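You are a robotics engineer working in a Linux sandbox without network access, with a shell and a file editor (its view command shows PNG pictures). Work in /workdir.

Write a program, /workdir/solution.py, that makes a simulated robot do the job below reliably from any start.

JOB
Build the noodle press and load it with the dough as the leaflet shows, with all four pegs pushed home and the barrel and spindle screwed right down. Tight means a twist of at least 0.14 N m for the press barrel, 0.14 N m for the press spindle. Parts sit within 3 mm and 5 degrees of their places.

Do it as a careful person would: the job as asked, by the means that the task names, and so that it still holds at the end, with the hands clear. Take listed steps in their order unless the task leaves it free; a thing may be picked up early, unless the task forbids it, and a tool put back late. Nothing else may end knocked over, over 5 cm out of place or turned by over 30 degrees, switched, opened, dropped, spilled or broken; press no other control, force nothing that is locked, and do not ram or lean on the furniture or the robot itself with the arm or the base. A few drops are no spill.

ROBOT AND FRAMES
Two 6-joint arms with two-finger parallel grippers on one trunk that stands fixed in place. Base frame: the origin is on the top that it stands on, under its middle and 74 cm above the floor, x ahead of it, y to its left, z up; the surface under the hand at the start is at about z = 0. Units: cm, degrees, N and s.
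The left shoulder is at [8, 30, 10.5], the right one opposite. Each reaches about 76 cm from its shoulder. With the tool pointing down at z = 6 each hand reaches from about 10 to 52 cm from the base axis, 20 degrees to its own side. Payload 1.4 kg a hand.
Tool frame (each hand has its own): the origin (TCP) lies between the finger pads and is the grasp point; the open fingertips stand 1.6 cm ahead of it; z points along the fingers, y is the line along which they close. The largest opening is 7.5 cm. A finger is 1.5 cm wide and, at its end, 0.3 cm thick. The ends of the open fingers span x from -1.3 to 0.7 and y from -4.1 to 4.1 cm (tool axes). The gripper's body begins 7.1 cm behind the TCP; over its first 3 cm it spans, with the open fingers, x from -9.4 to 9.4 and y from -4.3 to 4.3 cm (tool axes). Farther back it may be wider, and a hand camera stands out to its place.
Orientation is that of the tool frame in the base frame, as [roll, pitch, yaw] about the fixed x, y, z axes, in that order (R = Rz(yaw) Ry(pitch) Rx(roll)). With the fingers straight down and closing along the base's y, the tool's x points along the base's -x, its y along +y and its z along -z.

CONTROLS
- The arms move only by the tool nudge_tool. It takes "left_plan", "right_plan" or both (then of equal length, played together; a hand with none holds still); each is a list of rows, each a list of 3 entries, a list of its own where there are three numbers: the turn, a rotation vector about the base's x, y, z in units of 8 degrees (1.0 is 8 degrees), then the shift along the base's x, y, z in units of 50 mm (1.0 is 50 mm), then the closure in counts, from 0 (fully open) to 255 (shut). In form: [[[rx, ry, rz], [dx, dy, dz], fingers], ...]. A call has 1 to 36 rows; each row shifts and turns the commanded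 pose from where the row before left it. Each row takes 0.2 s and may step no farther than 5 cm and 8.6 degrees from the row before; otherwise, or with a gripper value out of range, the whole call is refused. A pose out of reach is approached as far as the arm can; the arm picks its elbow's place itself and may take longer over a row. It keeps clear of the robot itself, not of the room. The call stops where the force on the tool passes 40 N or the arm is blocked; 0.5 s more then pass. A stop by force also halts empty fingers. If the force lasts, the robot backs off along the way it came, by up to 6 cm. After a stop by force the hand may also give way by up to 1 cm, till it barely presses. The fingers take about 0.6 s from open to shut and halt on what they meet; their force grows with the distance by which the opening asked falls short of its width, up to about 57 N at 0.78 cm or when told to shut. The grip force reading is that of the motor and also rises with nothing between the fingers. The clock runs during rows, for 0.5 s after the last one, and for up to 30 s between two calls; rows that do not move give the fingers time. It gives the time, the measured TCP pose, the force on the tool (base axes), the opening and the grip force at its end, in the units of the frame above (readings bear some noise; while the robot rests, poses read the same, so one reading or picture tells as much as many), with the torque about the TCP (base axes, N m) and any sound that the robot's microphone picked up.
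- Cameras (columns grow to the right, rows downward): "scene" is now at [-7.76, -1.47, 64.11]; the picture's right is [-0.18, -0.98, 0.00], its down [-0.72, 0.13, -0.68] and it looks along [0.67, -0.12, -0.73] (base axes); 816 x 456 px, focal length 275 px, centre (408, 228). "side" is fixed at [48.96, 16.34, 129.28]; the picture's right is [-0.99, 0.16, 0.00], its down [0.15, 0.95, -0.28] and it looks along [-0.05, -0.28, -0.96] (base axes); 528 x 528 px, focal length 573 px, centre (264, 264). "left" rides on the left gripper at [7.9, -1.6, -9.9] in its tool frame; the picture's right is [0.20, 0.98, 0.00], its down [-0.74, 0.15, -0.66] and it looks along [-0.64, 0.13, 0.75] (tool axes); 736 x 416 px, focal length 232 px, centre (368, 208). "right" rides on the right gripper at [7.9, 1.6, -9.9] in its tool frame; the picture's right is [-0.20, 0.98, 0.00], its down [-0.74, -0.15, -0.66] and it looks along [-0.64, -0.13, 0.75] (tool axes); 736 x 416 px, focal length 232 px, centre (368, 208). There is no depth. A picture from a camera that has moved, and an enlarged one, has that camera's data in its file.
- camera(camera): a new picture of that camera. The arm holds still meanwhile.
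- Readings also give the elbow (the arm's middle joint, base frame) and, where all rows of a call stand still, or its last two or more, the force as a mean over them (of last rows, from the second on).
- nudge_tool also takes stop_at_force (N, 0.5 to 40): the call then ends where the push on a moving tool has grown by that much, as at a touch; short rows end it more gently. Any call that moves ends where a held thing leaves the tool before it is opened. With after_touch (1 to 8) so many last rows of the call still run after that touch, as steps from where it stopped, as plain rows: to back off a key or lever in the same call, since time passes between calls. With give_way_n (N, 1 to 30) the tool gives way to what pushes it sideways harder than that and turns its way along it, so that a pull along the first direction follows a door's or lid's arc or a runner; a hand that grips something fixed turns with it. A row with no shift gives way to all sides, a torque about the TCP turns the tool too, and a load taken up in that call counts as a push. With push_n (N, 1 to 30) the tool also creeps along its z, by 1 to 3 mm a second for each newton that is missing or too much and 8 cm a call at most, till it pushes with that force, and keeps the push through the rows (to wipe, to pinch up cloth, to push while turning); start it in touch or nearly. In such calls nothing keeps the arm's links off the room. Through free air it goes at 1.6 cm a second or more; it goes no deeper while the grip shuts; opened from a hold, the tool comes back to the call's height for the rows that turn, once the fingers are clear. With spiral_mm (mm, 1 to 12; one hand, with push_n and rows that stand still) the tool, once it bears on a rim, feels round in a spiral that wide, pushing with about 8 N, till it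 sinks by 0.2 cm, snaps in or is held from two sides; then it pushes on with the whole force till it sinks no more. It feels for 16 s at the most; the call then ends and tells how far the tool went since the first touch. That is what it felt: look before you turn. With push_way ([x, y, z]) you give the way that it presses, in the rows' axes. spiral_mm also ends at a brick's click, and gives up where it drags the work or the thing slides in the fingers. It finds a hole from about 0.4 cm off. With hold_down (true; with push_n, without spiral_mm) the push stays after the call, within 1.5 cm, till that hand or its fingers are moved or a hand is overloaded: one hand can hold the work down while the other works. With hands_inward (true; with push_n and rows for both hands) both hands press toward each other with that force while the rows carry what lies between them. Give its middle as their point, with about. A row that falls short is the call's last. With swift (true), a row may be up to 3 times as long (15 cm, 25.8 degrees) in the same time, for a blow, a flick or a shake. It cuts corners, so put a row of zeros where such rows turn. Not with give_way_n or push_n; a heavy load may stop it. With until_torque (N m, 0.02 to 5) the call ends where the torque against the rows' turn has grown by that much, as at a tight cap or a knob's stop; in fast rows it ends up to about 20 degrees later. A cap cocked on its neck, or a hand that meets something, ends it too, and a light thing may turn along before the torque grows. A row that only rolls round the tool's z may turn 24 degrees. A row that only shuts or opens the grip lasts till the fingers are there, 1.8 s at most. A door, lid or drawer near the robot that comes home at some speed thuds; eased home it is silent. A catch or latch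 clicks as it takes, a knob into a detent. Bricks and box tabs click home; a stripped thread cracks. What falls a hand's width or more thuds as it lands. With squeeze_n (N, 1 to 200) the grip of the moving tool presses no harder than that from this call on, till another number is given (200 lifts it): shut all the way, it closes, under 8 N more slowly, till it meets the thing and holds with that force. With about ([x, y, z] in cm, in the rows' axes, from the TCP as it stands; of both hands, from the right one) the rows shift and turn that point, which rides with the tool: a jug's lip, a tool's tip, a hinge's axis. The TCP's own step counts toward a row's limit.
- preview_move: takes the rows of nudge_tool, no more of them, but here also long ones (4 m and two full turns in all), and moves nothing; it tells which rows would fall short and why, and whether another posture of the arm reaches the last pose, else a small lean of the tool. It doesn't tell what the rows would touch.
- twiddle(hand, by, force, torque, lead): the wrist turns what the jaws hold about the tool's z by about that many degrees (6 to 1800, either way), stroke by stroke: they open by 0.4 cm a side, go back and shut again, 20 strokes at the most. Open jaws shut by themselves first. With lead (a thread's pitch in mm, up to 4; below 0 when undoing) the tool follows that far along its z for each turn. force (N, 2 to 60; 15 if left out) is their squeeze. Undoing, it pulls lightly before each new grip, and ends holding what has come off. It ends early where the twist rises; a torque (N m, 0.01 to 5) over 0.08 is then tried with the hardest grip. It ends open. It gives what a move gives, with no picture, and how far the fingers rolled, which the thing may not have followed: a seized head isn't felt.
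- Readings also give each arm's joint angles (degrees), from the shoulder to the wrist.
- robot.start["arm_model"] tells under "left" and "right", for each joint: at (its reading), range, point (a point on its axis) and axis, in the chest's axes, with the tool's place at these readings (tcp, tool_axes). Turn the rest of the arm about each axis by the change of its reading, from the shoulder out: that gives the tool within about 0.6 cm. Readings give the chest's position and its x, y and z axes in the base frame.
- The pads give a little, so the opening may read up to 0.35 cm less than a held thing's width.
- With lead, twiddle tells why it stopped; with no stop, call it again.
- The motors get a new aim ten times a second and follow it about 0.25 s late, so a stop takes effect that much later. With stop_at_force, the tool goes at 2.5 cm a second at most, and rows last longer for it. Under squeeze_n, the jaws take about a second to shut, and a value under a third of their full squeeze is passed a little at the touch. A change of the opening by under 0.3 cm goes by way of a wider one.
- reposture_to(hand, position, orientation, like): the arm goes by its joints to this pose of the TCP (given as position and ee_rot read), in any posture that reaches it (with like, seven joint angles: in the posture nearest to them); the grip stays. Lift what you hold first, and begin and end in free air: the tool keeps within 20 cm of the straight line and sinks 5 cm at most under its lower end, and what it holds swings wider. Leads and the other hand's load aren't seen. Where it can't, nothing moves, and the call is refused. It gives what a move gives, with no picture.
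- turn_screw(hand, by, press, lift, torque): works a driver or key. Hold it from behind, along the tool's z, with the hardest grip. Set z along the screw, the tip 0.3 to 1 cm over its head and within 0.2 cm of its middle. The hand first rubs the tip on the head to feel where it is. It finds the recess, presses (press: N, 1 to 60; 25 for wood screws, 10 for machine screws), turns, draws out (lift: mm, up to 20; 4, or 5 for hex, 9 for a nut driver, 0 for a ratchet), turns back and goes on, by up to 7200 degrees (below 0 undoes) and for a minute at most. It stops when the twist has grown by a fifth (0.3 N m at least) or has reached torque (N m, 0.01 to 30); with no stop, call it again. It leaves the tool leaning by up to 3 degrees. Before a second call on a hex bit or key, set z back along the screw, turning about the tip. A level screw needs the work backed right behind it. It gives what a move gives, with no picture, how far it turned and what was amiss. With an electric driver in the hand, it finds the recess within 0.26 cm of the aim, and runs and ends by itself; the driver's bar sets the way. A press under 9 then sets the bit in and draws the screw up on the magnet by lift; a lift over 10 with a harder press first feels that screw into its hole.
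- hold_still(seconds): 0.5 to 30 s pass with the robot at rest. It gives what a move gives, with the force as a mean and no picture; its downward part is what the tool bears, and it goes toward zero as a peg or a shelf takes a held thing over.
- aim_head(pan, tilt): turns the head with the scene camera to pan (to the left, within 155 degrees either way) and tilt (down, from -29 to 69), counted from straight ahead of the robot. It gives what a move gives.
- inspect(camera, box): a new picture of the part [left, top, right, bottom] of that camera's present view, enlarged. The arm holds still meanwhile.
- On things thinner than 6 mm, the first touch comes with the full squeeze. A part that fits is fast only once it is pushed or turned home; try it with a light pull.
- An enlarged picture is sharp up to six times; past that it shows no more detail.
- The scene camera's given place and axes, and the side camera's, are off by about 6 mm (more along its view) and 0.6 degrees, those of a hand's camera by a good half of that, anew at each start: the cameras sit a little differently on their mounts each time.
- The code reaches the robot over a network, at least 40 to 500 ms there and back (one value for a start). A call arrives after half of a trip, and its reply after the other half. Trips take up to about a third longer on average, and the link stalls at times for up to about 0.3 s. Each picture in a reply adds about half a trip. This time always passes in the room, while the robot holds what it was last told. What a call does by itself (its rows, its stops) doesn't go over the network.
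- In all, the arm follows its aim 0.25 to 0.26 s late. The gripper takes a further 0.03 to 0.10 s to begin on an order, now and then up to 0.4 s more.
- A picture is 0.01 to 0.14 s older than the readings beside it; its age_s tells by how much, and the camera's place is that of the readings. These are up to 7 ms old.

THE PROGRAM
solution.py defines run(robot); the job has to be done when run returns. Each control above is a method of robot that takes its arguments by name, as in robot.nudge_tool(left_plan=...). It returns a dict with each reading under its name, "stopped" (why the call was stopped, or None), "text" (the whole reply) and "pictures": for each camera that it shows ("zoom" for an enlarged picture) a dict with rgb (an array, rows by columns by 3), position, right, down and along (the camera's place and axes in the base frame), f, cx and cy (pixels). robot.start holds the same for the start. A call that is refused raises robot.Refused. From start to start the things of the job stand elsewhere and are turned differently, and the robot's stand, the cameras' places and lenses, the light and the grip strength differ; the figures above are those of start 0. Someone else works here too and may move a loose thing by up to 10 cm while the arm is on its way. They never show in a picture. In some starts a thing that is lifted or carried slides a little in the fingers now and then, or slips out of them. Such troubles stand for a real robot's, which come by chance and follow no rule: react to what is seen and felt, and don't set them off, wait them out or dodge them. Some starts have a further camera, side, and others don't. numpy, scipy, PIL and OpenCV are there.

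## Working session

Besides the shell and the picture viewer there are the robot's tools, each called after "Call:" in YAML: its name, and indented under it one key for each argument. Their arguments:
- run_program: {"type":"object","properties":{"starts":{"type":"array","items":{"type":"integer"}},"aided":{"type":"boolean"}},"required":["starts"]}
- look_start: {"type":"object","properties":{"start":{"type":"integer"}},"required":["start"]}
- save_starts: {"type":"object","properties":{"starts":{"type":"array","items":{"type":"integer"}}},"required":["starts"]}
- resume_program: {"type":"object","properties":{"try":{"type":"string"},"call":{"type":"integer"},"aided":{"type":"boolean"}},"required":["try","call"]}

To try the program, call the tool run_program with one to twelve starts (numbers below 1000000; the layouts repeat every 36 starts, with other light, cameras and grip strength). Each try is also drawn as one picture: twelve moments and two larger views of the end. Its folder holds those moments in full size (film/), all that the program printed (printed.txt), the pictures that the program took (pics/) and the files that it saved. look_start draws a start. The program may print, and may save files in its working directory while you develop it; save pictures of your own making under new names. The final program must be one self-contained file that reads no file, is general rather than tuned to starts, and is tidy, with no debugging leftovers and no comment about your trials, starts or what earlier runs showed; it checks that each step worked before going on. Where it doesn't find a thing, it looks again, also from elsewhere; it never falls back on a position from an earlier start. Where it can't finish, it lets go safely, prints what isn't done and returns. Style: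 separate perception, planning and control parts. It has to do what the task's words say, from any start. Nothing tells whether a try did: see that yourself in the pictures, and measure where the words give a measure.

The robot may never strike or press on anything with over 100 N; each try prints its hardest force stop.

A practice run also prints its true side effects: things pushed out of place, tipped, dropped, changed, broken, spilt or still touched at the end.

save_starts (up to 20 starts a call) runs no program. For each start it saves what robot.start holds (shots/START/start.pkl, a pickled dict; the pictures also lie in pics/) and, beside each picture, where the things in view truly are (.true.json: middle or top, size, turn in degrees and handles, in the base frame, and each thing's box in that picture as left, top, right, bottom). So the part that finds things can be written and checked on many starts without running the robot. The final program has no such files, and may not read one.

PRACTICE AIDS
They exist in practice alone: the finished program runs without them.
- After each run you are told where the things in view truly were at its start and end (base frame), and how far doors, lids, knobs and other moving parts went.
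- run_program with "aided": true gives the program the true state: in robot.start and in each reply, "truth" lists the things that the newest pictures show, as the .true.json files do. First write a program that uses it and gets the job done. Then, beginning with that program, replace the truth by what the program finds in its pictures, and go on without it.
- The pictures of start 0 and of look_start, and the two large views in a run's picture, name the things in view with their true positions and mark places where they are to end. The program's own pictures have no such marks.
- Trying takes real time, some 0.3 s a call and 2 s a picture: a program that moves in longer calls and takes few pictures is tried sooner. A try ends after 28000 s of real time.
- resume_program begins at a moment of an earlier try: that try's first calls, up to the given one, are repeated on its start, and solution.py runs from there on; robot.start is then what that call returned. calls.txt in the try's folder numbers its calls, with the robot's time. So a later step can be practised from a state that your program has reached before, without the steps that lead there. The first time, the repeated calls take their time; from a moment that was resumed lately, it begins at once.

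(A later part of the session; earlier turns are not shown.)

```bash
cd /workdir; cat src/25_parts.py src/28_world.py
```

```text
# ======================================================================
# Models: the parts of the press, where they go, and what else is on the table
# ======================================================================

# With a blind grip the hand camera can't see the part go into its seat.
Grip = namedtuple('Grip', 'pose width cost blind', defaults=[False])


def hand_at(point, heading, tilt, pad=(0.1, 0.9)):
    """The tool, leaning toward heading by tilt and closing level, with this spot (x, z) of its pads at point."""
    return shift(point) @ rot_z(heading) @ rot_y(180 - tilt) @ shift(-pad[0], 0, -pad[1])


def lowest_tip(T):
    return apply(T, [(x, 0, z) for x, z, _ in (FINGER_FRONT[0], FINGER_BACK[0])])[:, 2].min()


def tips_at(x, floor, heading, tilt):
    """Like hand_at, above the point (x, 0), with the fingertips reaching down to floor."""
    T = hand_at((x, 0, 0), heading, tilt)
    return shift(0, 0, floor - lowest_tip(T)) @ T


def hand_over(point, floor, heading, tilt, pad):
    """Like hand_at, but no deeper than a floor lets the fingertips come."""
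    T = hand_at(point, heading, tilt, pad)
    return shift(0, 0, max(floor + 0.22 - lowest_tip(T), 0)) @ T


LEANS = (-28, -18, 0, 20, 36, 46)      # how far the tool can lean when its fingertips are at the table

# A spot at which a part that has fallen over can be taken, and the axis along which the fingers shut there;
# a round spot has none.
Handle = namedtuple('Handle', 'point axis width')


class Kind:
    """A sort of thing. period is its symmetry about z in degrees, 0 if it is round.

    It is gripped with the force squeeze, under which a soft thing gets narrower by up to give.
    The spare grips only serve to move it from an awkward place; falls are the turns in which it may come to lie."""

    def __init__(self, name, shape, colour, period, grips=(), spare=(), falls=(), handles=(),
                 weight=0.0, squeeze=200.0, give=0.0):
        self.name, self.shape, self.colour, self.period = name, shape, colour, period
        self.weight, self.squeeze, self.give = weight, squeeze, give
        self.grips, self.spare, self.handles = list(grips), list(spare), handles
        self.turns = rot_z(np.arange(0, 360, period or 15))
        self.rests = [ORIGIN] + [self.laid(turn) for turn in falls]
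        corners = shape.vertices()
        self.skin = shape.skin(max(0.9, np.ptp(corners, axis=0).max() / 14))
        self.core = shape.core(30)
        self.bulk = length(np.ptp(corners, axis=0))
        foot = np.ptp(corners[corners[:, 2] < 0.1, :2], axis=0).min() / 2
        self.steady = 0.85 * np.arctan2(foot, self.core[:, 2].mean()) / RAD      # from this tilt it rights itself

    def laid(self, turn):
        """The thing turned so, with its lowest point on a surface and its middle over the origin."""
        middle = apply(turn, self.shape.middle())
        return shift(-middle[0], -middle[1], -apply(turn, self.shape.vertices())[:, 2].min()) @ turn

    def rescue_grips(self, T):
        """Grips from above on the thing as it lies at T."""
        corners, skin, grips = apply(T, self.shape.vertices()), apply(T, self.skin)[None], []
        floor = corners[:, 2].min()
        for handle in self.handles:
            across = unit(np.cross(T[:3, 2], UP) + 1e-6 * T[:3, 1]) if handle.axis is None else T[:3, :3] @ handle.axis
            point, slope = apply(T, handle.point), abs(across[2])
            deep, shallow = [(0.5, (-0.2, 0.2))], [(0.9, (0.1, 0.9))]
            pads = deep * int(point[2] - floor > 1.3 and slope < 0.55) + shallow * int(slope * handle.width < 0.7)
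            width = min(handle.width, np.ptp(corners[:, :2] @ unit(across[:2])))
            hand = pads and hand_shape(width + 0.5)
            for (cost, pad), side, lean in itertools.product(pads, (-90, 90), LEANS):
                tool = hand_over(point, floor, azimuth(across) + side, lean, pad)
                if Obstacles([(hand, tool)]).gap(skin)[0] > 0:
                    grips.append(Grip(inverse(T) @ tool, width, cost))
        return grips

    def falls_to(self, T):
        """The tilt at which the thing comes to rest when it is let go at T, and how far it tips on the way."""
        rests = self.rests[:1] if tilt_of(T) < self.steady else self.rests[1:] or [rot_y(180)]
        cosine, tilt = max((np.max((rest @ self.turns)[:, 2, :3] @ T[2, :3]), tilt_of(rest)) for rest in rests)
        return tilt, np.arccos(min(cosine, 1)) / RAD

    def hanging(self, grip):
        """Cost and pose of the ways to let the thing go from a grip just over a surface, the best first."""
        poses = [(0.0, ORIGIN)] + [(abs(swing) / 40, self.laid(rot_y(180 - lean) @ rot_x(swing) @ inverse(grip.pose)))
                                   for lean in LEANS + (-58, -48, -38, 10, 54, 62) for swing in (0, -38, 38)]
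        options = []
        for cost, T in poses:
            spare = spare_height(T @ grip.pose, grip.width + 1.8)
            drop = 0.2 - spare if spare < 0 else 0
            if drop < 1.4:
                cost += np.dot(self.falls_to(T), (1 / 8, 1 / 15)) + 2 * drop
                options.append((cost, shift(drop * UP) @ T if drop else T))
        return sorted(options, key=lambda option: option[0])

    def righting_grips(self, T):
        """The rescue grips in which the thing can be laid down more nearly upright than it is at T."""
        return [grip for grip in self.rescue_grips(T)
                if any(self.falls_to(rest)[0] < self.falls_to(T)[0] - 30 for _, rest in self.hanging(grip)[:1])]


X, Y, Z = np.eye(3)
POST_X = 8.0
BASE_TOP, TENON = 2.7, 2.0
BED_Z, BEAM_Z, POST_TOP = 8.8, 21.4, 26.0
BED_TOP, BEAM_TOP = BED_Z + 1.7, BEAM_Z + 2.0
COLLAR_TOP = BED_Z + 2.57
DIE_Z = COLLAR_TOP - 0.54
DOUGH_Z = DIE_Z + 1.5
PLUNGER_Z = DOUGH_Z + 2.8
BARREL_TOP = BED_TOP + 6.2


def board(half_width, height, slot):
    shape = Shape(0.5).loft([(0, 11.5, half_width), (height, 11.5, half_width)])
    for side in (-1, 1):
        shape.loop(rectangle(0.86, slot, height, side * POST_X), 1.6)
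    shape.spacing = 0.3
    return shape


def make_base():
    shape = board(5.5, BASE_TOP, 1.56).lathe([(3.5, BASE_TOP, 0.2), (3.5, 3.2, 0.25)])
    grips = [Grip(tips_at(0, BASE_TOP + 0.05, heading, tilt), 7.0, (tilt / 25) ** 2)
             for heading in range(0, 360, 15) for tilt in (0, 10, 20, 30, 40)]
    return Kind('base', shape, 'red wood', 180, grips, weight=6.7)


def make_post():
    shape = Shape(0.4).loft([(0, 0.5, 1.2), (0.4, 0.8, 1.5), (TENON, 0.8, 1.5), (TENON, 0.8, 2.79), (8.1, 0.8, 2.79),
                             (8.1, 0.8, 1.8), (20.2, 0.8, 1.8), (20.7, 0.8, 1.5), (20.7, 0.8, 1.2), (24.8, 0.8, 1.2),
                             (25.3, 0.5, 0.9)])
    for x, z in itertools.product((-0.8, 0.8), (9.86, 22.68)):
        shape.loop([(x, -0.54, z), (x, 0.54, z), (x, 0.54, z + 1.1), (x, -0.54, z + 1.1)], 1.6)
    grips = [Grip(hand_at((0, y, z), 90, tilt, (0, 0.2)), 1.6, abs(tilt - 62) / 30)
             for y, z, tilt in ((-1.8, 7.0, 60), (-1.8, 6.3, 60), (-1.7, 6.8, 65), (-1.5, 6.6, 70))]
    spare = [Grip(hand_at((0, 0, z), 90, tilt, (0, -0.3)), 1.6, 1.0)
             for z, tilt in ((16, 50), (12.5, 62), (12.5, 75), (12.5, 90), (16, 90))]
    spare += [Grip(hand_at((0, 0, 12.5), 0, tilt, (0.2, 1.1)), 3.6, 1.5 + abs(tilt - 75) / 60)
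              for tilt in (55, 70, 90, 110)]
    return Kind('post', shape, 'pale wood', 180, grips, spare, [rot_y(90)], [Handle((0, 0, z), Y, 3.6) for z in (11, 16)],
                weight=1.0)


def make_bowl():
    shape = Shape(0.35).lathe([(2.95, 0, 1), (4.73, 2.24, 0.15), (5.0, 4.4, 1.6)])
    wall = shift(4.8, 0, 3.6) @ rot_y(7) @ shift(0, 0, -3.6)
    grips = [Grip(wall @ tips_at(0, 2.8, heading, tilt), 0.45, abs(tilt) / 40)
             for heading in (-90, 90) for tilt in (0, 15, 30, 42)]
    return Kind('bowl', shape, 'steel', 0, grips, weight=0.8, squeeze=30)


def make_bed():
    shape = board(2.8, 1.7, 1.88).lathe([(1.95, 1.7, 0.8), (1.95, 2.57, 1.5)])
    shape.ring(1.6, 2.57, 1.5)
    grips = [Grip(tips_at(0, 1.78, heading, tilt), 3.9, abs(heading - 90) / 90)
             for heading in range(0, 180, 15) for tilt in (0, 20, 35, 41, 47)]
    return Kind('bed', shape, 'red wood', 180, grips, weight=2.2)


def make_beam():
    shape = board(2.1, 2.0, 1.27)
    shape.ring(1.4, 2.0, 1.5)
    shape.ring(0.75, 2.0, 1.5)
    grips = [Grip(tips_at(x, 0.35, 0, tilt), 4.2, abs(x) / 3, True)
             for x in (0, -2.5) for tilt in (-15, 0, 20, 35, 41, 46)]
    grips += [Grip(tips_at(0, 0.7, 0, 50), 4.2, 0.5, True)]
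    return Kind('beam', shape, 'red wood', 180, grips, [], [rot_x(90)], [Handle((0, 0, 1), Z, 2.0)], weight=1.9)


def make_peg():
    shape = Shape(0.2).loft([(0.03, 0.77, 0.77), (1.77, 0.77, 0.77)], shift(-1.6, 0, 0), 0.25)
    shape.loft([(-0.83, 0.46, 0.47), (1.7, 0.46, 0.47), (2.4, 0.26, 0.26)], shift(0, 0, 0.46) @ rot_y(90), 0.25)
    grips = [Grip(tips_at(-1.7, 0.3, 0, tilt), 1.55, 0) for tilt in (-15, 0, 20, 35, 43, 47)]
    grips += [Grip(tips_at(-1.6, 0.3, 180, tilt), 1.55, 0.3) for tilt in (-15, 0, 20, 35)]
    grips += [Grip(tips_at(-1.6, 1.02, heading, tilt), 1.55, 0.6) for heading in (-90, 90) for tilt in (32, 40, 47)]
    spare = [Grip(tips_at(-1.6, 0.3, heading, -28), 1.55, 0.2) for heading in (0, 180)]
    spare += [Grip(tips_at(-1.6, 1.02, heading, tilt), 1.55, 0.6) for heading in (-90, 90) for tilt in (-20, 0, 16)]
    spare += [Grip(tips_at(x, 0.2, heading, tilt), 0.93, 0.7)
              for x in (0.4, 1.3) for heading in (0, 180) for tilt in (-20, 0, 20)]
    falls = [rot_y(nose) @ rot_x(roll) for roll, nose in ((90, 4), (-90, 4), (180, 0), (180, 18), (0, -90))]
    handles = [Handle((0, 0, 0.55), X, 4.77), Handle((0.6, 0, 0.46), Y, 0.93), Handle((-1.6, 0, 0.9), Y, 1.55),
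               Handle((-1.6, 0, 0.9), Z, 1.75)]
    return Kind('peg', shape, 'dark wood', 360, grips, spare, falls, handles, weight=0.1)


# The open hand round a peg's head and its post, above the shaft; the hand shuts to push the peg home.
PINCHES = [Grip(tips_at(-1.4, 1.25, heading, tilt), 5.7, abs(tilt - 75) / 40)
           for heading in (-90, 90) for tilt in (45, 55, 65, 75, 86)]


def make_die():
    shape = Shape(0.2).lathe([(1.38, 0, 0.4), (1.57, 0.2, 0.4), (1.57, 0.54, 0), (1.95, 0.54, 1), (1.95, 1.35, 0.4),
                              (1.8, 1.5, 0.6)])
    grips = [Grip(tips_at(0, 0.75, 0, tilt), 3.9, abs(tilt - 15) / 40) for tilt in (0, 15, 30, 42)]
    return Kind('die', shape, 'brass', 0, grips, [], [rot_y(180)], [Handle((0, 0, 0.9), None, 3.9)], weight=1.0, squeeze=30)


def make_barrel():
    shape = Shape(0.25).lathe([(2.4, 0, 1), (2.4, 6.2, 1)])
    shape.ring(2.15, 6.2, 1.5)
    grips = [Grip(tips_at(0, 3.4, 0, tilt), 4.8, abs(tilt - 35) / 40) for tilt in (0, 20, 35, 45, 55)]
    return Kind('barrel', shape, 'brass', 0, grips, [], [rot_y(90)],
                [Handle((0, 0, 3.6), None, 4.8), Handle((0, 0, 3.1), Z, 6.2)], weight=2.4, squeeze=30)


def make_dough():
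    shape = Shape(0.2).lathe([(1.49, 0, 0.3), (1.8, 0.3, 0.6), (1.8, 2.5, 0.6), (1.49, 2.8, 0.6)])
    grips = [Grip(tips_at(0, 1.3, 0, tilt), 3.6, abs(tilt - 25) / 40) for tilt in (0, 20, 32, 45)]
    return Kind('dough', shape, 'white', 0, grips, [], [rot_y(90)],
                [Handle((0, 0, 1.6), None, 3.6), Handle((0, 0, 1.4), Z, 2.8)], weight=0.3, squeeze=1, give=0.5)


def make_plunger():
    shape = Shape(0.2).lathe([(1.72, 0, 0.3), (1.9, 0.18, 0.6), (1.9, 1.4, 1), (1.0, 1.4, 0.4), (1.0, 4.6, 0.4),
                              (0.8, 4.8, 0.4)])
    grips = [Grip(tips_at(0, 2.6, 0, tilt), 2.0, abs(tilt - 25) / 40) for tilt in (0, 20, 32, 45, 55)]
    return Kind('plunger', shape, 'pale wood', 0, grips, [], [rot_y(105)],
                [Handle((0, 0, 3.3), None, 2.0), Handle((0, 0, 0.9), None, 3.8)], weight=0.2, squeeze=25)


SPINDLE_BAR = Shape(0.12).lathe([(0.4, 1.45, 0.4), (0.4, 3.0, 1)], shift(0, 0, 6.6) @ rot_y(90))
SPINDLE_BAR = SPINDLE_BAR.joined(SPINDLE_BAR, rot_z(180))


def make_spindle():
    shape = Shape(0.25).lathe([(0.65, 0, 1), (0.65, 5.5, 0), (1.5, 5.5, 1), (1.5, 7.5, 0.5), (1.3, 7.7, 0.6)])
    shape = shape.joined(SPINDLE_BAR, ORIGIN)
    grips = [Grip(tips_at(0, 5.6, heading, tilt), 3.0, abs(heading) / 40)
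             for heading in (-20, 0, 20) for tilt in (0, 20, 38, 46, 54)]
    grips += [Grip(hand_at((0, 0, 6.6), 90, tilt, (-0.1, 0.6)), 6.0, 2) for tilt in (40, 48, 56, 64, 72)]
    handles = [Handle((0, 0, 6.6), X, 6.0)] + [Handle((0, 0, z), None, 1.3) for z in (2.5, 4.0)]
    falls = [rot_x(tilt) @ rot_z(roll) for tilt, roll in ((81, -25), (81, 0), (81, 25), (90, -22), (90, 22))]
    return Kind('spindle', shape, 'brass', 180, grips, [], falls, handles, weight=2.0)


TRAY_FLOOR, TRAY_RIM = 0.5, 1.3
RACK = shift([(-4.5, 11, 0.6), (4.5, 11, 0.6)])      # where the posts stand in the frame tray's block
SOCKET = np.array([7.5, 11, TRAY_FLOOR])             # where the spindle may stand in the other tray's block


def make_tray(name):
    """A tray with its block; the leaflet stands behind the one for the fittings."""
    shape = Shape(1.0)
    for side in (-1, 1):
        shape.block((12.3 * side, -16.7, 0), (12.72 * side, 16.7, TRAY_RIM - 0.1))
        shape.block((-12.7, 16.3 * side, 0), (12.7, 16.72 * side, TRAY_RIM - 0.1))
        for x, y, z in ((12.88, 16.87, TRAY_RIM), (12.75, 16.78, 0.05)):
            shape.line((x * side, -15, z), (x * side, 15, z), 1.5)
            shape.line((-11, y * side, z), (11, y * side, z), 1.5)
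    shape.spacing = 0.6
    if name == 'frame tray':
        shape.loft([(TRAY_FLOOR, 8, 3), (2.6, 8, 3)], shift(0, 11, 0), 0.5)
    else:
        shape.loft([(TRAY_FLOOR, 2.2, 2.2), (3.1, 2.2, 2.2)], shift(*SOCKET[:2], 0), 0.5)
    kind = Kind(name, shape, 'tray wood', 360)
    kind.core = np.array([(x, y, TRAY_FLOOR) for x in np.linspace(-11, 11, 6) for y in np.linspace(-15, 15, 7)])
    return kind


BASE, POST, BOWL, BED, BEAM, PEG = make_base(), make_post(), make_bowl(), make_bed(), make_beam(), make_peg()
DIE, BARREL, DOUGH, PLUNGER, SPINDLE = make_die(), make_barrel(), make_dough(), make_plunger(), make_spindle()
FRAME_TRAY, FITTINGS_TRAY = make_tray('frame tray'), make_tray('fittings tray')
KIT = {BASE: 1, BED: 1, BEAM: 1, POST: 2, BOWL: 1, BARREL: 1, DIE: 1, SPINDLE: 1, DOUGH: 1, PLUNGER: 1, PEG: 4}


TURNING_GRIPS = {BARREL: [Grip(tips_at(0, 3.6, 0, tilt), 4.8, tilt / 100) for tilt in (10, 20, 30, 40, 50)],
                 SPINDLE: [Grip(hand_at((0, 0, 6.6), 0, tilt, (-0.35, 0.25)), 6.0, tilt / 100)
                           for tilt in (42, 48, 55, 62)]}
PITCH = 0.25


class Seat:
    """A part's place in the base's frame.

    The part comes from the direction entry, meets the press when it is travel cm away,
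    and stays in the hand till it is drop cm away; it may stop short of that by slack."""

    def __init__(self, name, kind, pose, entry, travel, drop, slack):
        self.name, self.kind, self.pose = name, kind, pose
        self.entry, self.travel, self.drop, self.slack = entry, travel, drop, slack

    def offset(self, distance):
        """The shift from the seat of a part that is so far away; a peg comes down onto the board that it slides on."""
        rise = 0.05 + 0.55 * max(distance - self.travel - 0.3, 0) if self.kind is PEG else 0
        return distance * self.entry + rise * UP

    def distance(self, T):
        return (T[:3, 3] - self.pose[:3, 3]) @ self.entry

    def holds(self, T):
        """Whether a part at T sits as it should when it is let go."""
        aside = length(T[:3, 3] - self.pose[:3, 3] - self.distance(T) * self.entry)
        if self.kind is PEG:
            return self.distance(T) < 2.6 and aside < 0.55 and distance_between(T, self.pose)[1] < 14
        if self.kind in TURNING_GRIPS:
            return self.distance(T) < self.drop + 0.4 and aside < 0.6 and tilt_of(T) < 6
        return self.distance(T) < 0.25 and aside < 0.45 and tilt_of(T) < 4.5


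def seat_from_above(name, kind, x, z, meets, drop=0.0, slack=0.35):
    return Seat(name, kind, shift(x, 0, z), UP, meets - z, drop, slack)


def peg_seat(name, side, z):
    pose = shift(side * POST_X, 0, z) @ rot_z(90 + 90 * side)
    return Seat(name, PEG, pose, np.array([side, 0.0, 0.0]), 3.2, 1.8, 0.65)


LEAFLET_ORDER = [
    seat_from_above('first post', POST, -POST_X, BASE_TOP - TENON, BASE_TOP),
    seat_from_above('second post', POST, POST_X, BASE_TOP - TENON, BASE_TOP),
    seat_from_above('bowl', BOWL, 0, BASE_TOP, BASE_TOP + 0.5),
    seat_from_above('bed', BED, 0, BED_Z, POST_TOP),
    peg_seat('first lower peg', -1, BED_TOP),
    peg_seat('second lower peg', 1, BED_TOP),
    seat_from_above('die', DIE, 0, DIE_Z, COLLAR_TOP, slack=0.46),
    seat_from_above('barrel', BARREL, 0, BED_TOP, DOUGH_Z, 0.55),
    seat_from_above('dough', DOUGH, 0, DOUGH_Z, BARREL_TOP, BARREL_TOP - DOUGH_Z - 0.95),
    seat_from_above('plunger', PLUNGER, 0, PLUNGER_Z, BARREL_TOP),
    seat_from_above('beam', BEAM, 0, BEAM_Z, POST_TOP),
    peg_seat('first upper peg', -1, BEAM_TOP),
    peg_seat('second upper peg', 1, BEAM_TOP),
    seat_from_above('spindle', SPINDLE, 0, PLUNGER_Z + 5.2, BEAM_TOP, 0.9)]


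class Estimate:
    """A pose with the covariance of its error; without one it counts as known."""

    def __init__(self, T, cov=None):
        self.T = T.copy()
        self.cov = cov


class Thing(Estimate):
    """A thing on the table. The base's shape grows as parts are added to it."""

    def __init__(self, kind, T):
        super().__init__(T)
        self.kind, self.shape = kind, kind.shape

    @property
    def centre(self):
        return apply(self.T, self.kind.shape.middle())

    def bottom(self):
        return apply(self.T, self.shape.vertices())[:, 2].min()

    def upright(self):
        return tilt_of(self.T) < 20


def make_feet():
    shape = Shape()
    for y in (-30, 30):
        shape.block((2.3, y - 10.1, 0), (9.7, y + 10.1, 0.3))
        shape.lathe([(3.9, 0, 0), (3.9, 5, 0), (5.2, 7, 0), (5.2, 14, 0)], shift(6, y, 0))
    return shape


ARM_FEET = make_feet()
WALL = Shape().block((70, -150, -5), (90, 150, 100))
CAMERA_POLE = Shape().lathe([(6.2, 0, 0), (6.2, 10, 0), (4.0, 14, 0)])
CAMERA_POLE.lathe([(3.3, 0, 0), (3.3, 65, 0)], shift(0.5, 0, 10) @ rot_y(-11))
FIXTURES = ARM_FEET.joined(WALL, ORIGIN).joined(CAMERA_POLE, ORIGIN)
# The table's corners, and the room that the leaning leaflet takes, in the frame of the fittings tray.
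TABLE_TOP = np.array([(-92.5, -42), (27.5, 36)])
LEAFLET = Shape().solid([(x, y, z) for x in (-24, 24) for y, z in ((18.3, 0), (31, 30), (45, 0), (45, 30))])


def racked(post, tray):
    """A post's pose, set right into the tray's block if it stands there."""
    for place in (tray @ RACK[:, None] @ POST.turns).reshape(-1, 4, 4):
        if np.all(np.less(distance_between(post, place), (2, 20))):
            return place
    return post


class World:
    """What is known to be on the table; a part in a hand isn't among it."""

    def __init__(self):
        self.things = []
        self.seated = {}      # for each seat that is taken, its part's pose in the base's frame
        self.doubts = []      # small things that weren't there when a hand came for them

    def all(self, *kinds):
        return [thing for thing in self.things if thing.kind in kinds]

    def one(self, kind):
        return next(iter(self.all(kind)), None)

    def is_press(self, thing):
        return thing.kind is BASE and bool(self.seated)

    def set_seat(self, seat, T):
        """Makes a part one with the base, at this pose in its frame; None takes it off again."""
        self.seated[seat] = T
        self.seated = {seat: T for seat, T in self.seated.items() if T is not None}
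        self.one(BASE).shape = self.press_shape()

    def press_shape(self, without=()):
        shape = BASE.shape
        for seat, T in self.seated.items():
            if seat not in without:
                shape = shape.joined(seat.kind.shape, T)
        return shape

    def new_thing(self, kind, T):
        thing = Thing(kind, T)
        if kind is BASE:
            thing.shape = self.press_shape()
        return thing

    def distrust(self, thing):
        self.things.remove(thing)
        if thing.kind.bulk < 12:
            self.doubts.append(thing)

    def doubts_about(self, thing):
        """How often a hand has come in vain for such a thing at this place."""
        return sum(other.kind is thing.kind and length(other.centre - thing.centre) < 1.5 for other in self.doubts)

    def missing(self):
        """How many parts of each kind are neither surely on the table nor in the press."""
        known = [thing.kind for thing in self.things if not self.doubts_about(thing)] + [seat.kind for seat in self.seated]
        return {kind: count - known.count(kind) for kind, count in KIT.items() if count > known.count(kind)}

    def trays(self):
        return self.all(FRAME_TRAY, FITTINGS_TRAY)

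    def rack_posts(self):
        for tray, post in itertools.product(self.all(FRAME_TRAY), self.all(POST)):
            post.T = racked(post.T, tray.T)

    def ledges(self):
        """The boards of the press that a part may fall on: the pose of each top face, and half its width."""
        boards = [(BASE_TOP, 5.5)] + [{BED: (BED_TOP, 2.8), BEAM: (BEAM_TOP, 2.1)}[seat.kind]
                                      for seat in self.seated if seat.kind in (BED, BEAM)]
        return [(base.T @ shift(0, 0, z), half) for base in filter(self.is_press, self.things) for z, half in boards]

    def over_table(self, points, margin):
        """Which points lie over the table top, at least so far from its edges."""
        over = np.ones(np.shape(points)[:-1], bool)
        for tray in self.all(FITTINGS_TRAY):
            local = apply(inverse(tray.T), points)[..., :2]
            over &= np.all((local > TABLE_TOP[0] + margin) & (local < TABLE_TOP[1] - margin), -1)
        return over

    def floor_at(self, points, inset=0.0):
        """The height of the surface under points; the trays count as smaller by inset."""
        floor = np.zeros(np.shape(points)[:-1])
        for tray in self.trays():
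            local = np.abs(apply(inverse(tray.T), points)) + inset
            floor = np.where((local[..., 0] < 12.8) & (local[..., 1] < 16.8), TRAY_FLOOR, floor)
        return floor

    def set_on_floor(self, thing, way):
        """Slides a thing that is near the floor along a way till it just touches."""
        corners = apply(thing.T, thing.shape.vertices())
        height = np.min(corners[:, 2] - self.floor_at(corners, 0.8))
        if height < 1.5:
            thing.T = shift(-height * way / way[2]) @ thing.T

    def bodies(self, without=()):
        """Shape and pose of all that stands in an arm's way, without some things or the parts in some seats."""
        bodies = [(self.press_shape(without) if thing.kind is BASE else thing.shape, thing.T)
                  for thing in self.things if thing not in without]
        return bodies + [(LEAFLET, tray.T) for tray in self.all(FITTINGS_TRAY)] + [(FIXTURES, ORIGIN)]
```

```bash
cd /workdir; cat src/52_holds.py src/54_planner.py
```

```text
# ======================================================================
# Planning: how to hold a part, and where to put it
# ======================================================================

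# A hold: the tool's pose on the part, the part's pose, and where the empty hand comes from or leaves to.
Hold = namedtuple('Hold', 'cost grip tool part back')
FINGER_GAP = 0.9
BACK_OFF = 4.5
HOVER = 2.2         # the base is carried so high
STANDOFF = 1.2      # a part waits so far from the press before it goes in


def opening_for(width, gap=FINGER_GAP):
    return np.minimum(width + 2 * gap, OPEN)


def best_holds(room, grips, poses, way, shunned, gap=FINGER_GAP, extra=0.0):
    """For each grip the best hold on a part at one of poses, from which it can be shifted along way.

    Holds near the shunned poses of the tool, at which something has gone wrong, cost more."""
    tools = poses @ np.array([grip.pose for grip in grips])[:, None]
    poses = np.broadcast_to(poses, tools.shape)
    widths = np.array([grip.width for grip in grips])[:, None] + np.zeros(tools.shape[:2])

    def add(cost, moved_tools, opening, share):
        alive = np.isfinite(cost)
        cost = cost.copy()
        if alive.any():
            cost[alive] += share * room.cost(moved_tools[alive], opening[alive])
        return cost

    cost = add(np.zeros(widths.shape) + extra, tools, opening_for(widths, gap), 1.0)
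    alive = np.isfinite(cost)
    if room.handles and alive.any():
        cost[alive] += np.where(room.catches(tools[alive], widths[alive]), np.inf, 0)
    for T in shunned:
        cost += 2.5 * ((np.linalg.norm(tools[..., :3, 3] - T[:3, 3], axis=-1) < 7)
                       & (np.sum(tools[..., :3, :3] * T[:3, :3], (-1, -2)) > 1 + 2 * np.cos(14 * RAD)))
    for offset in way:
        cost = add(cost, shift(offset) @ tools, widths, 0.7 / len(way))
    backward = -tools[..., :3, 2]
    options = []
    level_way = unit(backward * [1, 1, 0] + 0.1 * UP)
    for direction, lean, price in ((backward, 0, 0.0), (UP + 0 * backward, 0, 0.1), (level_way, 10, 0.2)):
        option = np.where(np.sum(direction * backward, -1) < 0.55, np.inf, cost + price)
        back, half_way = (shift(share * BACK_OFF * direction) @ tools @ rot_y(-share * lean) for share in (1, 0.5))
        for stop in (back, half_way):
            option = add(option, stop, opening_for(widths, gap), 0.25)
        options.append((option, back))
    costs, backs = (np.array(values) for values in zip(*options))
    holds = []
    for g, grip in enumerate(grips):
        option, p = np.unravel_index(costs[:, g].argmin(), costs[:, g].shape)
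        holds.append(Hold(costs[option, g, p], grip, tools[g, p], poses[g, p], backs[option, g, p]))
    return holds


def lift_for(kind, T=None, bodies=()):
    """How far a part is raised when it is taken at T; one that sits in the press has to come clear of it."""
    least = {POST: 3.5, SPINDLE: 3.7, BASE: HOVER}.get(kind, 2.5)
    if T is None or kind is BASE or T[2, 3] < BASE_TOP:
        return least
    heights = np.arange(least, 20)
    return heights[np.argmax(Obstacles(bodies).gap(apply(shift(np.outer(heights, UP)) @ T, kind.skin)) > 0.1)]


ASKEW = np.array(list(itertools.product((0, -15, 15, -28, 28), (0, -10, 10))))      # degrees of turn and of lean


def askew_poses(grip):
    """Poses beside a peg's own from which the shutting fingers turn it into this grip."""
    pad, across = apply(grip.pose, (0.1, 0, 0.9)), np.cross(grip.pose[:3, 1], UP)
    rise = np.abs(np.sin(ASKEW[:, 1] * RAD)) * (grip.width / 2 + 1.2)
    return shift(np.outer(rise, UP)) @ turned_about(pad, UP, ASKEW[:, 0]) @ turned_about(pad, across, ASKEW[:, 1])


def holds_on_table(model, bodies, floor, kind, T, grips, shunned=(), askew=False):
    """The holds for picking a part up at T, or for putting it down there."""
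    room = Room(model, bodies, [(kind.shape, T)], floor)
    poses = np.array([askew_poses(grip) for grip in grips]) if askew else kind.turns
    extra = np.abs(ASKEW) @ (0.03, 0.12) if askew else 0.0
    lift = lift_for(kind, T, bodies)
    way = np.outer(np.linspace(0, lift, int(lift / 4) + 2)[1:], UP)
    return best_holds(room, grips, T @ poses, way, shunned, extra=extra)


def holds_at_seat(model, bodies, press, seat, grips, shunned=()):
    """The holds for bringing a part to its seat."""
    T = press @ shift(seat.offset(seat.drop)) @ seat.pose
    distances = np.linspace(seat.drop, seat.travel + STANDOFF, int((seat.travel - seat.drop) / 4) + 2)[1:]
    way = [press[:3, :3] @ (seat.offset(distance) - seat.offset(seat.drop)) for distance in distances]
    room = Room(model, bodies, [(seat.kind.shape, T)])
    return best_holds(room, grips, T @ seat.kind.turns, way, shunned, 0.5)


# A move: an arm takes a part by a hold; put is where it sets it down for a new grip, if it has to.
Move = namedtuple('Move', 'cost arm part take put')
# A turning: each stroke begins with the grip at this heading on the press and turns clockwise by span.
Turning = namedtuple('Turning', 'cost arm grip heading span')


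def total(hold):
    return hold.cost + hold.grip.cost


def gap_to_base(poses, points):
    """About the least level gap between points and a base, for many poses or many sets of points."""
    local = np.abs(apply(inverse(poses), points))
    return np.maximum(local[..., 0] - 11.5, local[..., 1] - 5.5).min(-1)


def feasible(holds, count):
    return sorted((hold for hold in holds if np.isfinite(hold.cost)), key=total)[:count]


def least_cost(holds_by_arm):
    return min((total(hold) for holds in holds_by_arm.values() for hold in holds), default=np.inf)


class Planner:
    """Chooses the press's site, and the arm and the grip for each part."""
    PARK = np.r_[-30, FOLDED]
    REGRIP = 3.5      # what it costs to put a part down and take it anew

    def __init__(self, world, arms):
        self.world, self.arms = world, arms
        self.site = None
        self.reserved = None      # poses of the base that no part may be set down near
        self.shunned = []         # poses of a tool at which something has gone wrong in this step

    def bodies(self, arm, without=()):
        """What is in an arm's way while the other one is parked."""
        other, = (one for one in self.arms if one is not arm)
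        return self.world.bodies(without) + [(arm_shape(other.model, self.PARK), ORIGIN)]

    def on_table(self, arm, part, T, grips, askew=False):
        floor = min(apply(T, part.kind.shape.vertices())[:, 2].min(), self.world.floor_at(T[:3, 3]) + 0.15)
        return holds_on_table(arm.model, self.bodies(arm, [part]), floor, part.kind, T, grips, self.shunned, askew)

    def all_takes(self, arm, part):
        """The holds on a part that is to be set down elsewhere, the handiest first."""
        kind = part.kind
        grips = kind.grips + kind.spare + ([] if part.upright() else kind.rescue_grips(part.T))
        return feasible(self.on_table(arm, part, part.T, grips, kind is PEG and part.upright()), 30)

    def takes(self, part):
        """For each arm the handiest holds in which a part can be set down upright."""
        return {arm: [take for take in self.all_takes(arm, part) if spare_height(take.grip.pose, 0) > -0.1][:6]
                for arm in self.arms}

    def at_seat(self, arm, seat, grips):
        return holds_at_seat(arm.model, self.bodies(arm), self.world.one(BASE).T, seat, grips, self.shunned)

    def choose_site(self):
        """A place for the base between the trays, at which the arms can do every step."""
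        base, trays = self.world.one(BASE), self.world.trays()
        sites = np.array([shift(x, y, 0) @ rot_z(90 + 0.7 * azimuth((x - 6, y)) + turn)
                          for x in np.arange(29, 42, 1.5) for y in np.arange(-16, 24, 1.0)
                          for turn in (-30, -20, -10, 0, 10, 20, 30)])
        skins = apply(sites, BASE.skin)
        x, y = sites[:, 0, 3], sites[:, 1, 3]
        turn = np.arctan2(sites[:, 1, 0], sites[:, 0, 0]) / RAD - 90 - 0.7 * np.arctan2(y, x - 6) / RAD
        gap = Obstacles([(tray.shape, tray.T) for tray in trays]).gap(skins)
        cost = ((x - 34) / 3.5) ** 2 + (y / 9) ** 2 + (turn / 12) ** 2 + 0.5 * (3 - gap) ** 2
        cost[(gap < 0.8) | (self.world.floor_at(skins).max(1) > 0)] = np.inf
        for part in self.world.things:
            if part.kind in KIT and part is not base:
                cost += 1.5 * self.crowds_site(sites, part)
        best = np.inf, None
        for _ in range(14):
            k = cost.argmin()
            if np.isinf(cost[k]) or cost[k] > best[0] - 6:
                break
            work = self.work_at(sites[k])
            best = min(best, (0.5 * cost[k] + work, sites[k]), key=lambda pair: pair[0])
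            cost[(np.hypot(x - x[k], y - y[k]) < 2.5) & (abs(turn - turn[k]) < 5)] = np.inf
        if best[1] is None:
            raise Stuck('there is no place on the table at which the arms can build the press')
        self.site = best[1]

    @staticmethod
    def crowds_site(sites, part):
        """Whether a part is in the way of a press at each of these sites."""
        return gap_to_base(sites, apply(part.T, part.kind.skin)) < (1.5 if part.kind is POST else 3.0)

    def in_the_way(self, way):
        """The parts that the base would come too near on a way, or at its end."""
        found = []
        for part in self.world.things:
            if part.kind in KIT and part.kind is not BASE:
                gaps = gap_to_base(way, apply(part.T, part.kind.skin))
                if gaps.min() < min(1.5, gaps[0] - 0.2) or self.crowds_site(way[-1], part):
                    found.append(part)
        return found

    def way_for_base(self):
        """Level poses that lead the base to the site, past as few parts as may be."""
        base = self.world.one(BASE)
        start = shift(*base.T[:2, 3], 0) @ rot_z(yaw_of(base.T))
        fixed = Obstacles(self.world.bodies([thing for thing in self.world.things if thing.kind in KIT]))
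        turn = wrap(yaw_of(self.site) - yaw_of(start), 180)
        middle = (start[:3, 3] + self.site[:3, 3]) / 2
        best = np.inf, None
        for turn, aside, share in itertools.product((turn, turn - np.copysign(180, turn)), grid((-8, -8), (8, 8), 4),
                                                    (0.5, 0, 1)):
            via = shift(middle + aside) @ rot_z(yaw_of(start) + share * turn)
            goal = shift(self.site[:3, 3]) @ rot_z(yaw_of(start) + turn)
            way = np.r_[start[None], straight(start, via, 2), straight(via, goal, 2)]
            cost = 0.1 * length(aside) + 0.02 * abs(turn) + 0.3 * abs(share - 0.5)
            if abs(turn) < 115 and cost < best[0]:
                gaps = fixed.gap(apply(shift(HOVER * UP) @ way, BASE.skin))
                cost += 30 * (gaps.min() < min(0.7, gaps[0] - 0.2))
                cost += sum(30 if part.kind is POST else 2 for part in self.in_the_way(way))
                best = min(best, (cost, way), key=lambda pair: pair[0])
        self.reserved = best[1]
        return best[1]

    def move_along(self, way):
        """The move that brings the base farthest along a way; it is put down on the last of the poses given."""
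        base = self.world.one(BASE)
        flat = self.world.floor_at(apply(way, BASE.skin)).max(1) == 0
        best = Move(np.inf, None, base, None, None)
        for arm in self.arms:
            room = Room(arm.model, self.bodies(arm, [base]))
            for take in feasible(self.on_table(arm, base, base.T, BASE.grips), 120):
                tools = way @ inverse(base.T) @ take.tool
                costs = np.maximum(room.reach_cost(tools)[1], room.reach_cost(shift(HOVER * UP) @ tools)[1])
                ends = np.flatnonzero(np.isfinite(np.cumsum(costs)) & flat)
                if len(ends) and ends[-1] > 0:
                    end = ends[-1] + 1
                    cost = total(take) + costs[:end].max() + (end < len(way)) * (4 + 6 * (1 - end / len(way)))
                    if cost < best.cost:
                        cost += room.cost(shift(0.5 * HOVER * UP) @ tools[:end], OPEN).max()
                        best = min(best, Move(cost, arm, base, take, way[:end]), key=lambda move: move.cost)
        if np.isinf(best.cost):
            raise Stuck('no arm can bring the base between the arms')
        return best

    def work_at(self, site):
        """How awkward all steps together are with the base at a site, even if it turns a little there."""
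        world = World()
        world.things = self.world.trays() + [Thing(BASE, site)]
        trial, work = Planner(world, self.arms), 0.0
        for seat in LEAFLET_ORDER:
            for turn in (-5, 2, 0) if seat.kind is BEAM else (0,):
                world.one(BASE).T = site @ rot_z(turn)
                work += min(total(hold) for arm in self.arms for hold in trial.at_seat(arm, seat, seat.kind.grips))
            world.set_seat(seat, seat.pose)
            try:
                work += total(trial.pinch_for(seat)[1]) if seat.kind is PEG else 0
                work += trial.turning_for(seat).cost - 2 if seat.kind in TURNING_GRIPS else 0
            except Stuck:
                return np.inf
            if np.isinf(work):
                break
        return work

    def spots(self, part, rest, away_from_site=1.5):
        """Poses at which a part could rest so with room round it, and how tight it is there."""
        kind = part.kind
        yaws = np.arange(0, (kind.period or 1) if rest is ORIGIN else 360, 20)
        poses = (shift(grid((6, -56), (62, 56), 3.5))[:, None] @ rot_z(yaws) @ rest).reshape(-1, 4, 4)
        floors = self.world.floor_at(apply(poses, kind.skin))
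        poses[:, 2, 3] += floors.max(1)
        skins = apply(poses, kind.skin)
        gap = Obstacles(self.world.bodies([part])).gap(skins)
        from_site = gap_to_base(self.site, skins)
        from_way = np.min([gap_to_base(T, skins) for T in self.reserved], 0)
        free = ((np.ptp(floors, axis=1) == 0) & self.world.over_table(skins, 5).all(1) & (gap > 1.0)
                & (from_site > away_from_site) & (from_way > 2.2))
        return poses[free], (0.4 * (3 - gap) + 2 * np.exp(-from_site / 6))[free]

    def reach_costs(self, arm, kind, poses, holds):
        """For each hold's grip and each pose, a first guess at the cost from the arm's reach alone."""
        turns = kind.turns[::2] if len(kind.turns) > 2 else kind.turns
        room = Room(arm.model, [])
        return np.array([total(hold) + room.reach_cost(poses[:, None] @ turns @ hold.grip.pose)[1].min(1)
                         for hold in holds]).reshape(len(holds), len(poses))

    def regrip(self, part, takes, gives, away_from_site=1.5):
        """The best move that takes a part by one of takes, and sets it down for one of gives."""
        poses, cost = self.spots(part, ORIGIN, away_from_site)
        cost = cost + 0.01 * np.linalg.norm(poses[:, :3, 3] - part.T[:3, 3], axis=1)
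        guess = cost.copy()
        for holds in (takes, gives):
            guess += np.concatenate([self.reach_costs(arm, part.kind, poses, holds[arm]) for arm in holds]
                                    + [np.full((1, len(poses)), np.inf)]).min(0)
        best = Move(np.inf, None, part, None, None)
        for tried in range(70):
            k = guess.argmin()
            if np.isinf(guess[k]) or (tried > 12 and guess[k] > best.cost - 1.0):
                break
            guess += 0.25 * (np.linalg.norm(poses[:, :3, 3] - poses[k, :3, 3], axis=1) < 6)
            guess[k] = np.inf
            put, again = (min(((total(a) + b.cost, arm, a, b) for arm in holds if holds[arm] for a, b in
                               zip(holds[arm], self.on_table(arm, part, poses[k], [h.grip for h in holds[arm]]))),
                              key=lambda option: option[0]) for holds in (takes, gives))
            if put[0] + again[0] + cost[k] < best.cost:
                best = Move(put[0] + again[0] + cost[k], put[1], part, put[2], poses[k])
        return best

    def spot_near(self, point, arm, part, grip, rest, then=()):
        """A pose near a point at which an arm can set a part down so, and take it again by one of the grips of then."""
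        poses, cost = self.spots(part, rest, -20 if part.kind is BASE else 1.5)
        cost = cost + 0.08 * np.linalg.norm(poses[:, :3, 3] - point, axis=1)
        near = np.argsort(cost)[:2000]
        poses, cost, needs = poses[near], cost[near], [grips for grips in ([grip], then) if grips]
        for grips in needs:
            cost += self.reach_costs(arm, part.kind, poses, [Hold(0, one, None, None, None) for one in grips]).min(0)
        return next((poses[k] for k in np.argsort(cost)[:40] if np.isfinite(cost[k])
                     and all(feasible(self.on_table(arm, part, poses[k], grips), 1) for grips in needs)), None)

    def spot_for(self, arm):
        """A pose near by at which an arm can set down the part that it holds, upright if it can."""
        part = arm.held
        for _, rest in part.kind.hanging(arm.grip)[:8]:
            spot = self.spot_near(arm.tool[:3, 3], arm, part, arm.grip, rest)
            if spot is not None:
                return spot
        raise Stuck('there is no place to set the %s down' % part.kind.name)

    def rescue(self, part):
        """A move that brings a part before an arm, as nearly upright as may be; let go, it tips the rest of the way."""
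        options = [Move(total(take) + cost, arm, part, take, rest) for arm in self.arms
                   for take in self.all_takes(arm, part) for cost, rest in part.kind.hanging(take.grip)[:4]]
        for move in sorted(options, key=lambda move: move.cost)[:24]:
            arm, lies = move.arm, part.kind.falls_to(move.put)[0] > max(tilt_of(part.T) - 30, 0)
            then = part.kind.righting_grips(move.put) if lies else []
            if then or not lies:
                spot = self.spot_near(arm.linkage.foot * [1, 0.9, 0] + 28 * X, arm, part, move.take.grip, move.put, then)
                if spot is not None:
                    return move._replace(put=spot)
        return Move(np.inf, None, part, None, None)

    def next_move(self, parts, gives):
        """The first move toward having one of parts in a hand by one of the grips of gives."""
        best = min((Move(total(take) + give.cost, arm, part, take, None) for part in parts for arm in gives
                    for take, give in zip(self.on_table(arm, part, part.T, part.kind.grips), gives[arm])),
                   key=lambda move: move.cost)
        ends = {arm: feasible(gives[arm], 4) for arm in gives}
        if best.cost > least_cost(ends) + self.REGRIP:
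            takes = {part: self.takes(part) for part in parts}
            for part in sorted(parts, key=lambda part: least_cost(takes[part]))[:2]:
                move = self.regrip(part, takes[part], ends)
                best = min(best, move._replace(cost=move.cost + self.REGRIP - 1.5), key=lambda move: move.cost)
        for part in parts:
            if np.isinf(best.cost) and any(ends.values()):
                best = self.rescue(part)
        return best

    def move_to_seat(self, seat):
        """The next move for a seat. A part that lies on the press is in the way and goes first, a doubtful one last."""
        parts = self.world.all(seat.kind)
        if not parts:
            raise Stuck('the %s is not found' % seat.name)
        press = Obstacles([(self.world.press_shape(), self.world.one(BASE).T)])
        gives = {arm: self.at_seat(arm, seat, seat.kind.grips) for arm in self.arms}

        def rank(part):
            on_press = part.bottom() > 1.5 and press.gap(apply(part.T, part.kind.skin)[None])[0] < 0.5
            return self.world.doubts_about(part), not on_press

        for _, group in itertools.groupby(sorted(parts, key=rank), rank):
            move = self.next_move(list(group), gives)
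            if np.isfinite(move.cost):
                return move
        raise Stuck('no arm can take the %s and bring it to its place' % seat.kind.name)

    def view_of(self, seat):
        """The arm and the hold from before which a hand's camera shows a seat."""
        options = [(arm, hold) for arm in self.arms
                   for hold in holds_at_seat(arm.model, self.bodies(arm, [seat]), self.world.one(BASE).T, seat,
                                             seat.kind.grips, self.shunned)]
        arm, hold = min(options, key=lambda option: total(option[1]))
        if np.isinf(hold.cost):
            raise Stuck('no arm gets to the place of the %s' % seat.name)
        return arm, hold

    def pinch_for(self, seat):
        """The arm and the hold for pushing a peg home."""
        T = self.world.one(BASE).T @ seat.pose
        options = [(arm, hold) for arm in self.arms
                   for hold in best_holds(Room(arm.model, self.bodies(arm)), PINCHES, T[None], [], self.shunned)]
        arm, hold = min(options, key=lambda option: total(option[1]))
        if np.isinf(hold.cost):
            raise Stuck('no arm can push the %s home' % seat.name)
        return arm, hold

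    def turning_for(self, seat):
        """The best way to screw a part down, stroke by stroke."""
        kind, step = seat.kind, 5.0
        places = self.world.one(BASE).T @ shift(np.outer((0, seat.drop), UP)) @ seat.pose
        headings = np.arange(0, 360, step)
        options = []
        for arm in self.arms:
            room = Room(arm.model, self.bodies(arm, [seat]), [(kind.shape, places[1])])
            for grip in TURNING_GRIPS[kind]:
                tools = places[:, None] @ rot_z(headings) @ grip.pose
                costs = room.cost(tools.reshape(-1, 4, 4), opening_for(grip.width, 0.6)).reshape(2, -1).max(0)
                for span in (105, 95, 90) if kind is SPINDLE else (70, 60, 45):
                    worst = np.max([np.roll(costs, k) for k in range(int(span / step) + 1)], 0)
                    k = worst.argmin()
                    options.append(Turning(worst[k] + grip.cost + 120 / span, arm, grip, headings[k], span))
        best = min(options, key=lambda option: option.cost)
        if np.isinf(best.cost):
            raise Stuck('no arm can screw the %s down' % seat.name)
        return best

    def move_off_site(self, part):
        """A move that sets a part down away from the site, handy for its own step."""
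        seat = next(seat for seat in LEAFLET_ORDER if seat.kind is part.kind)
        gives = {arm: feasible(holds_at_seat(arm.model, [], self.site, seat, part.kind.grips), 6) for arm in self.arms}
        move = self.regrip(part, self.takes(part), gives, 4.5)
        if np.isinf(move.cost):
            move = self.rescue(part)
        if np.isinf(move.cost):
            raise Stuck('the %s cannot be moved out of the way' % part.kind.name)
        return move

    def lookouts(self, arm):
        """Postures all round the arm's foot, high over the table, from which to search it."""
        places = [(arm.linkage.foot * [1, 1, 0] + radius * rot_z(bearing)[:3, 0] + 16 * UP, bearing)
                  for radius in (21, 30, 40) for bearing in np.arange(-100, 101, 20)]
        tools = [hand_at(place, bearing + turn, 10) for place, bearing in places for turn in (0, -70, 70)]
        return self.roomy(arm, np.array(tools))

    def roomy(self, arm, tools):
        """The postures for those poses of the tool that are far from all things, the easiest first."""
        room = Room(arm.model, self.bodies(arm))
        q, cost = room.reach_cost(tools)
        q, cost = q[np.isfinite(cost)], (cost + 0.03 * np.arange(len(cost)))[np.isfinite(cost)]
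        if not len(q):
            return q
        roomy = np.all(room.leeway(q, OPEN, None) > [2.9, 8], 1)
        return q[roomy][np.argsort(cost[roomy])]

    def viewpoints(self, arm, target, variant):
        """Postures high over the table from which the hand camera sees a point, the roomiest first."""
        foot = arm.linkage.foot
        tilt, swing, roll, aside = ((8, 0, 0, 0), (22, 14, 30, 25), (15, -14, -30, -25), (30, 0, 0, 40))[variant]
        tools = []
        for radius, extra in itertools.product((22, 27, 33), (0, -12, 12, -30, 30)):
            place = foot + radius * rot_z(azimuth(target - foot) + aside + extra)[:3, 0]
            place[2] = 14 + tilt / 5
            tools.append(hand_at(place, azimuth(target - place), tilt) @ rot_x(swing) @ rot_z(roll))
        return self.roomy(arm, np.array(tools))
```

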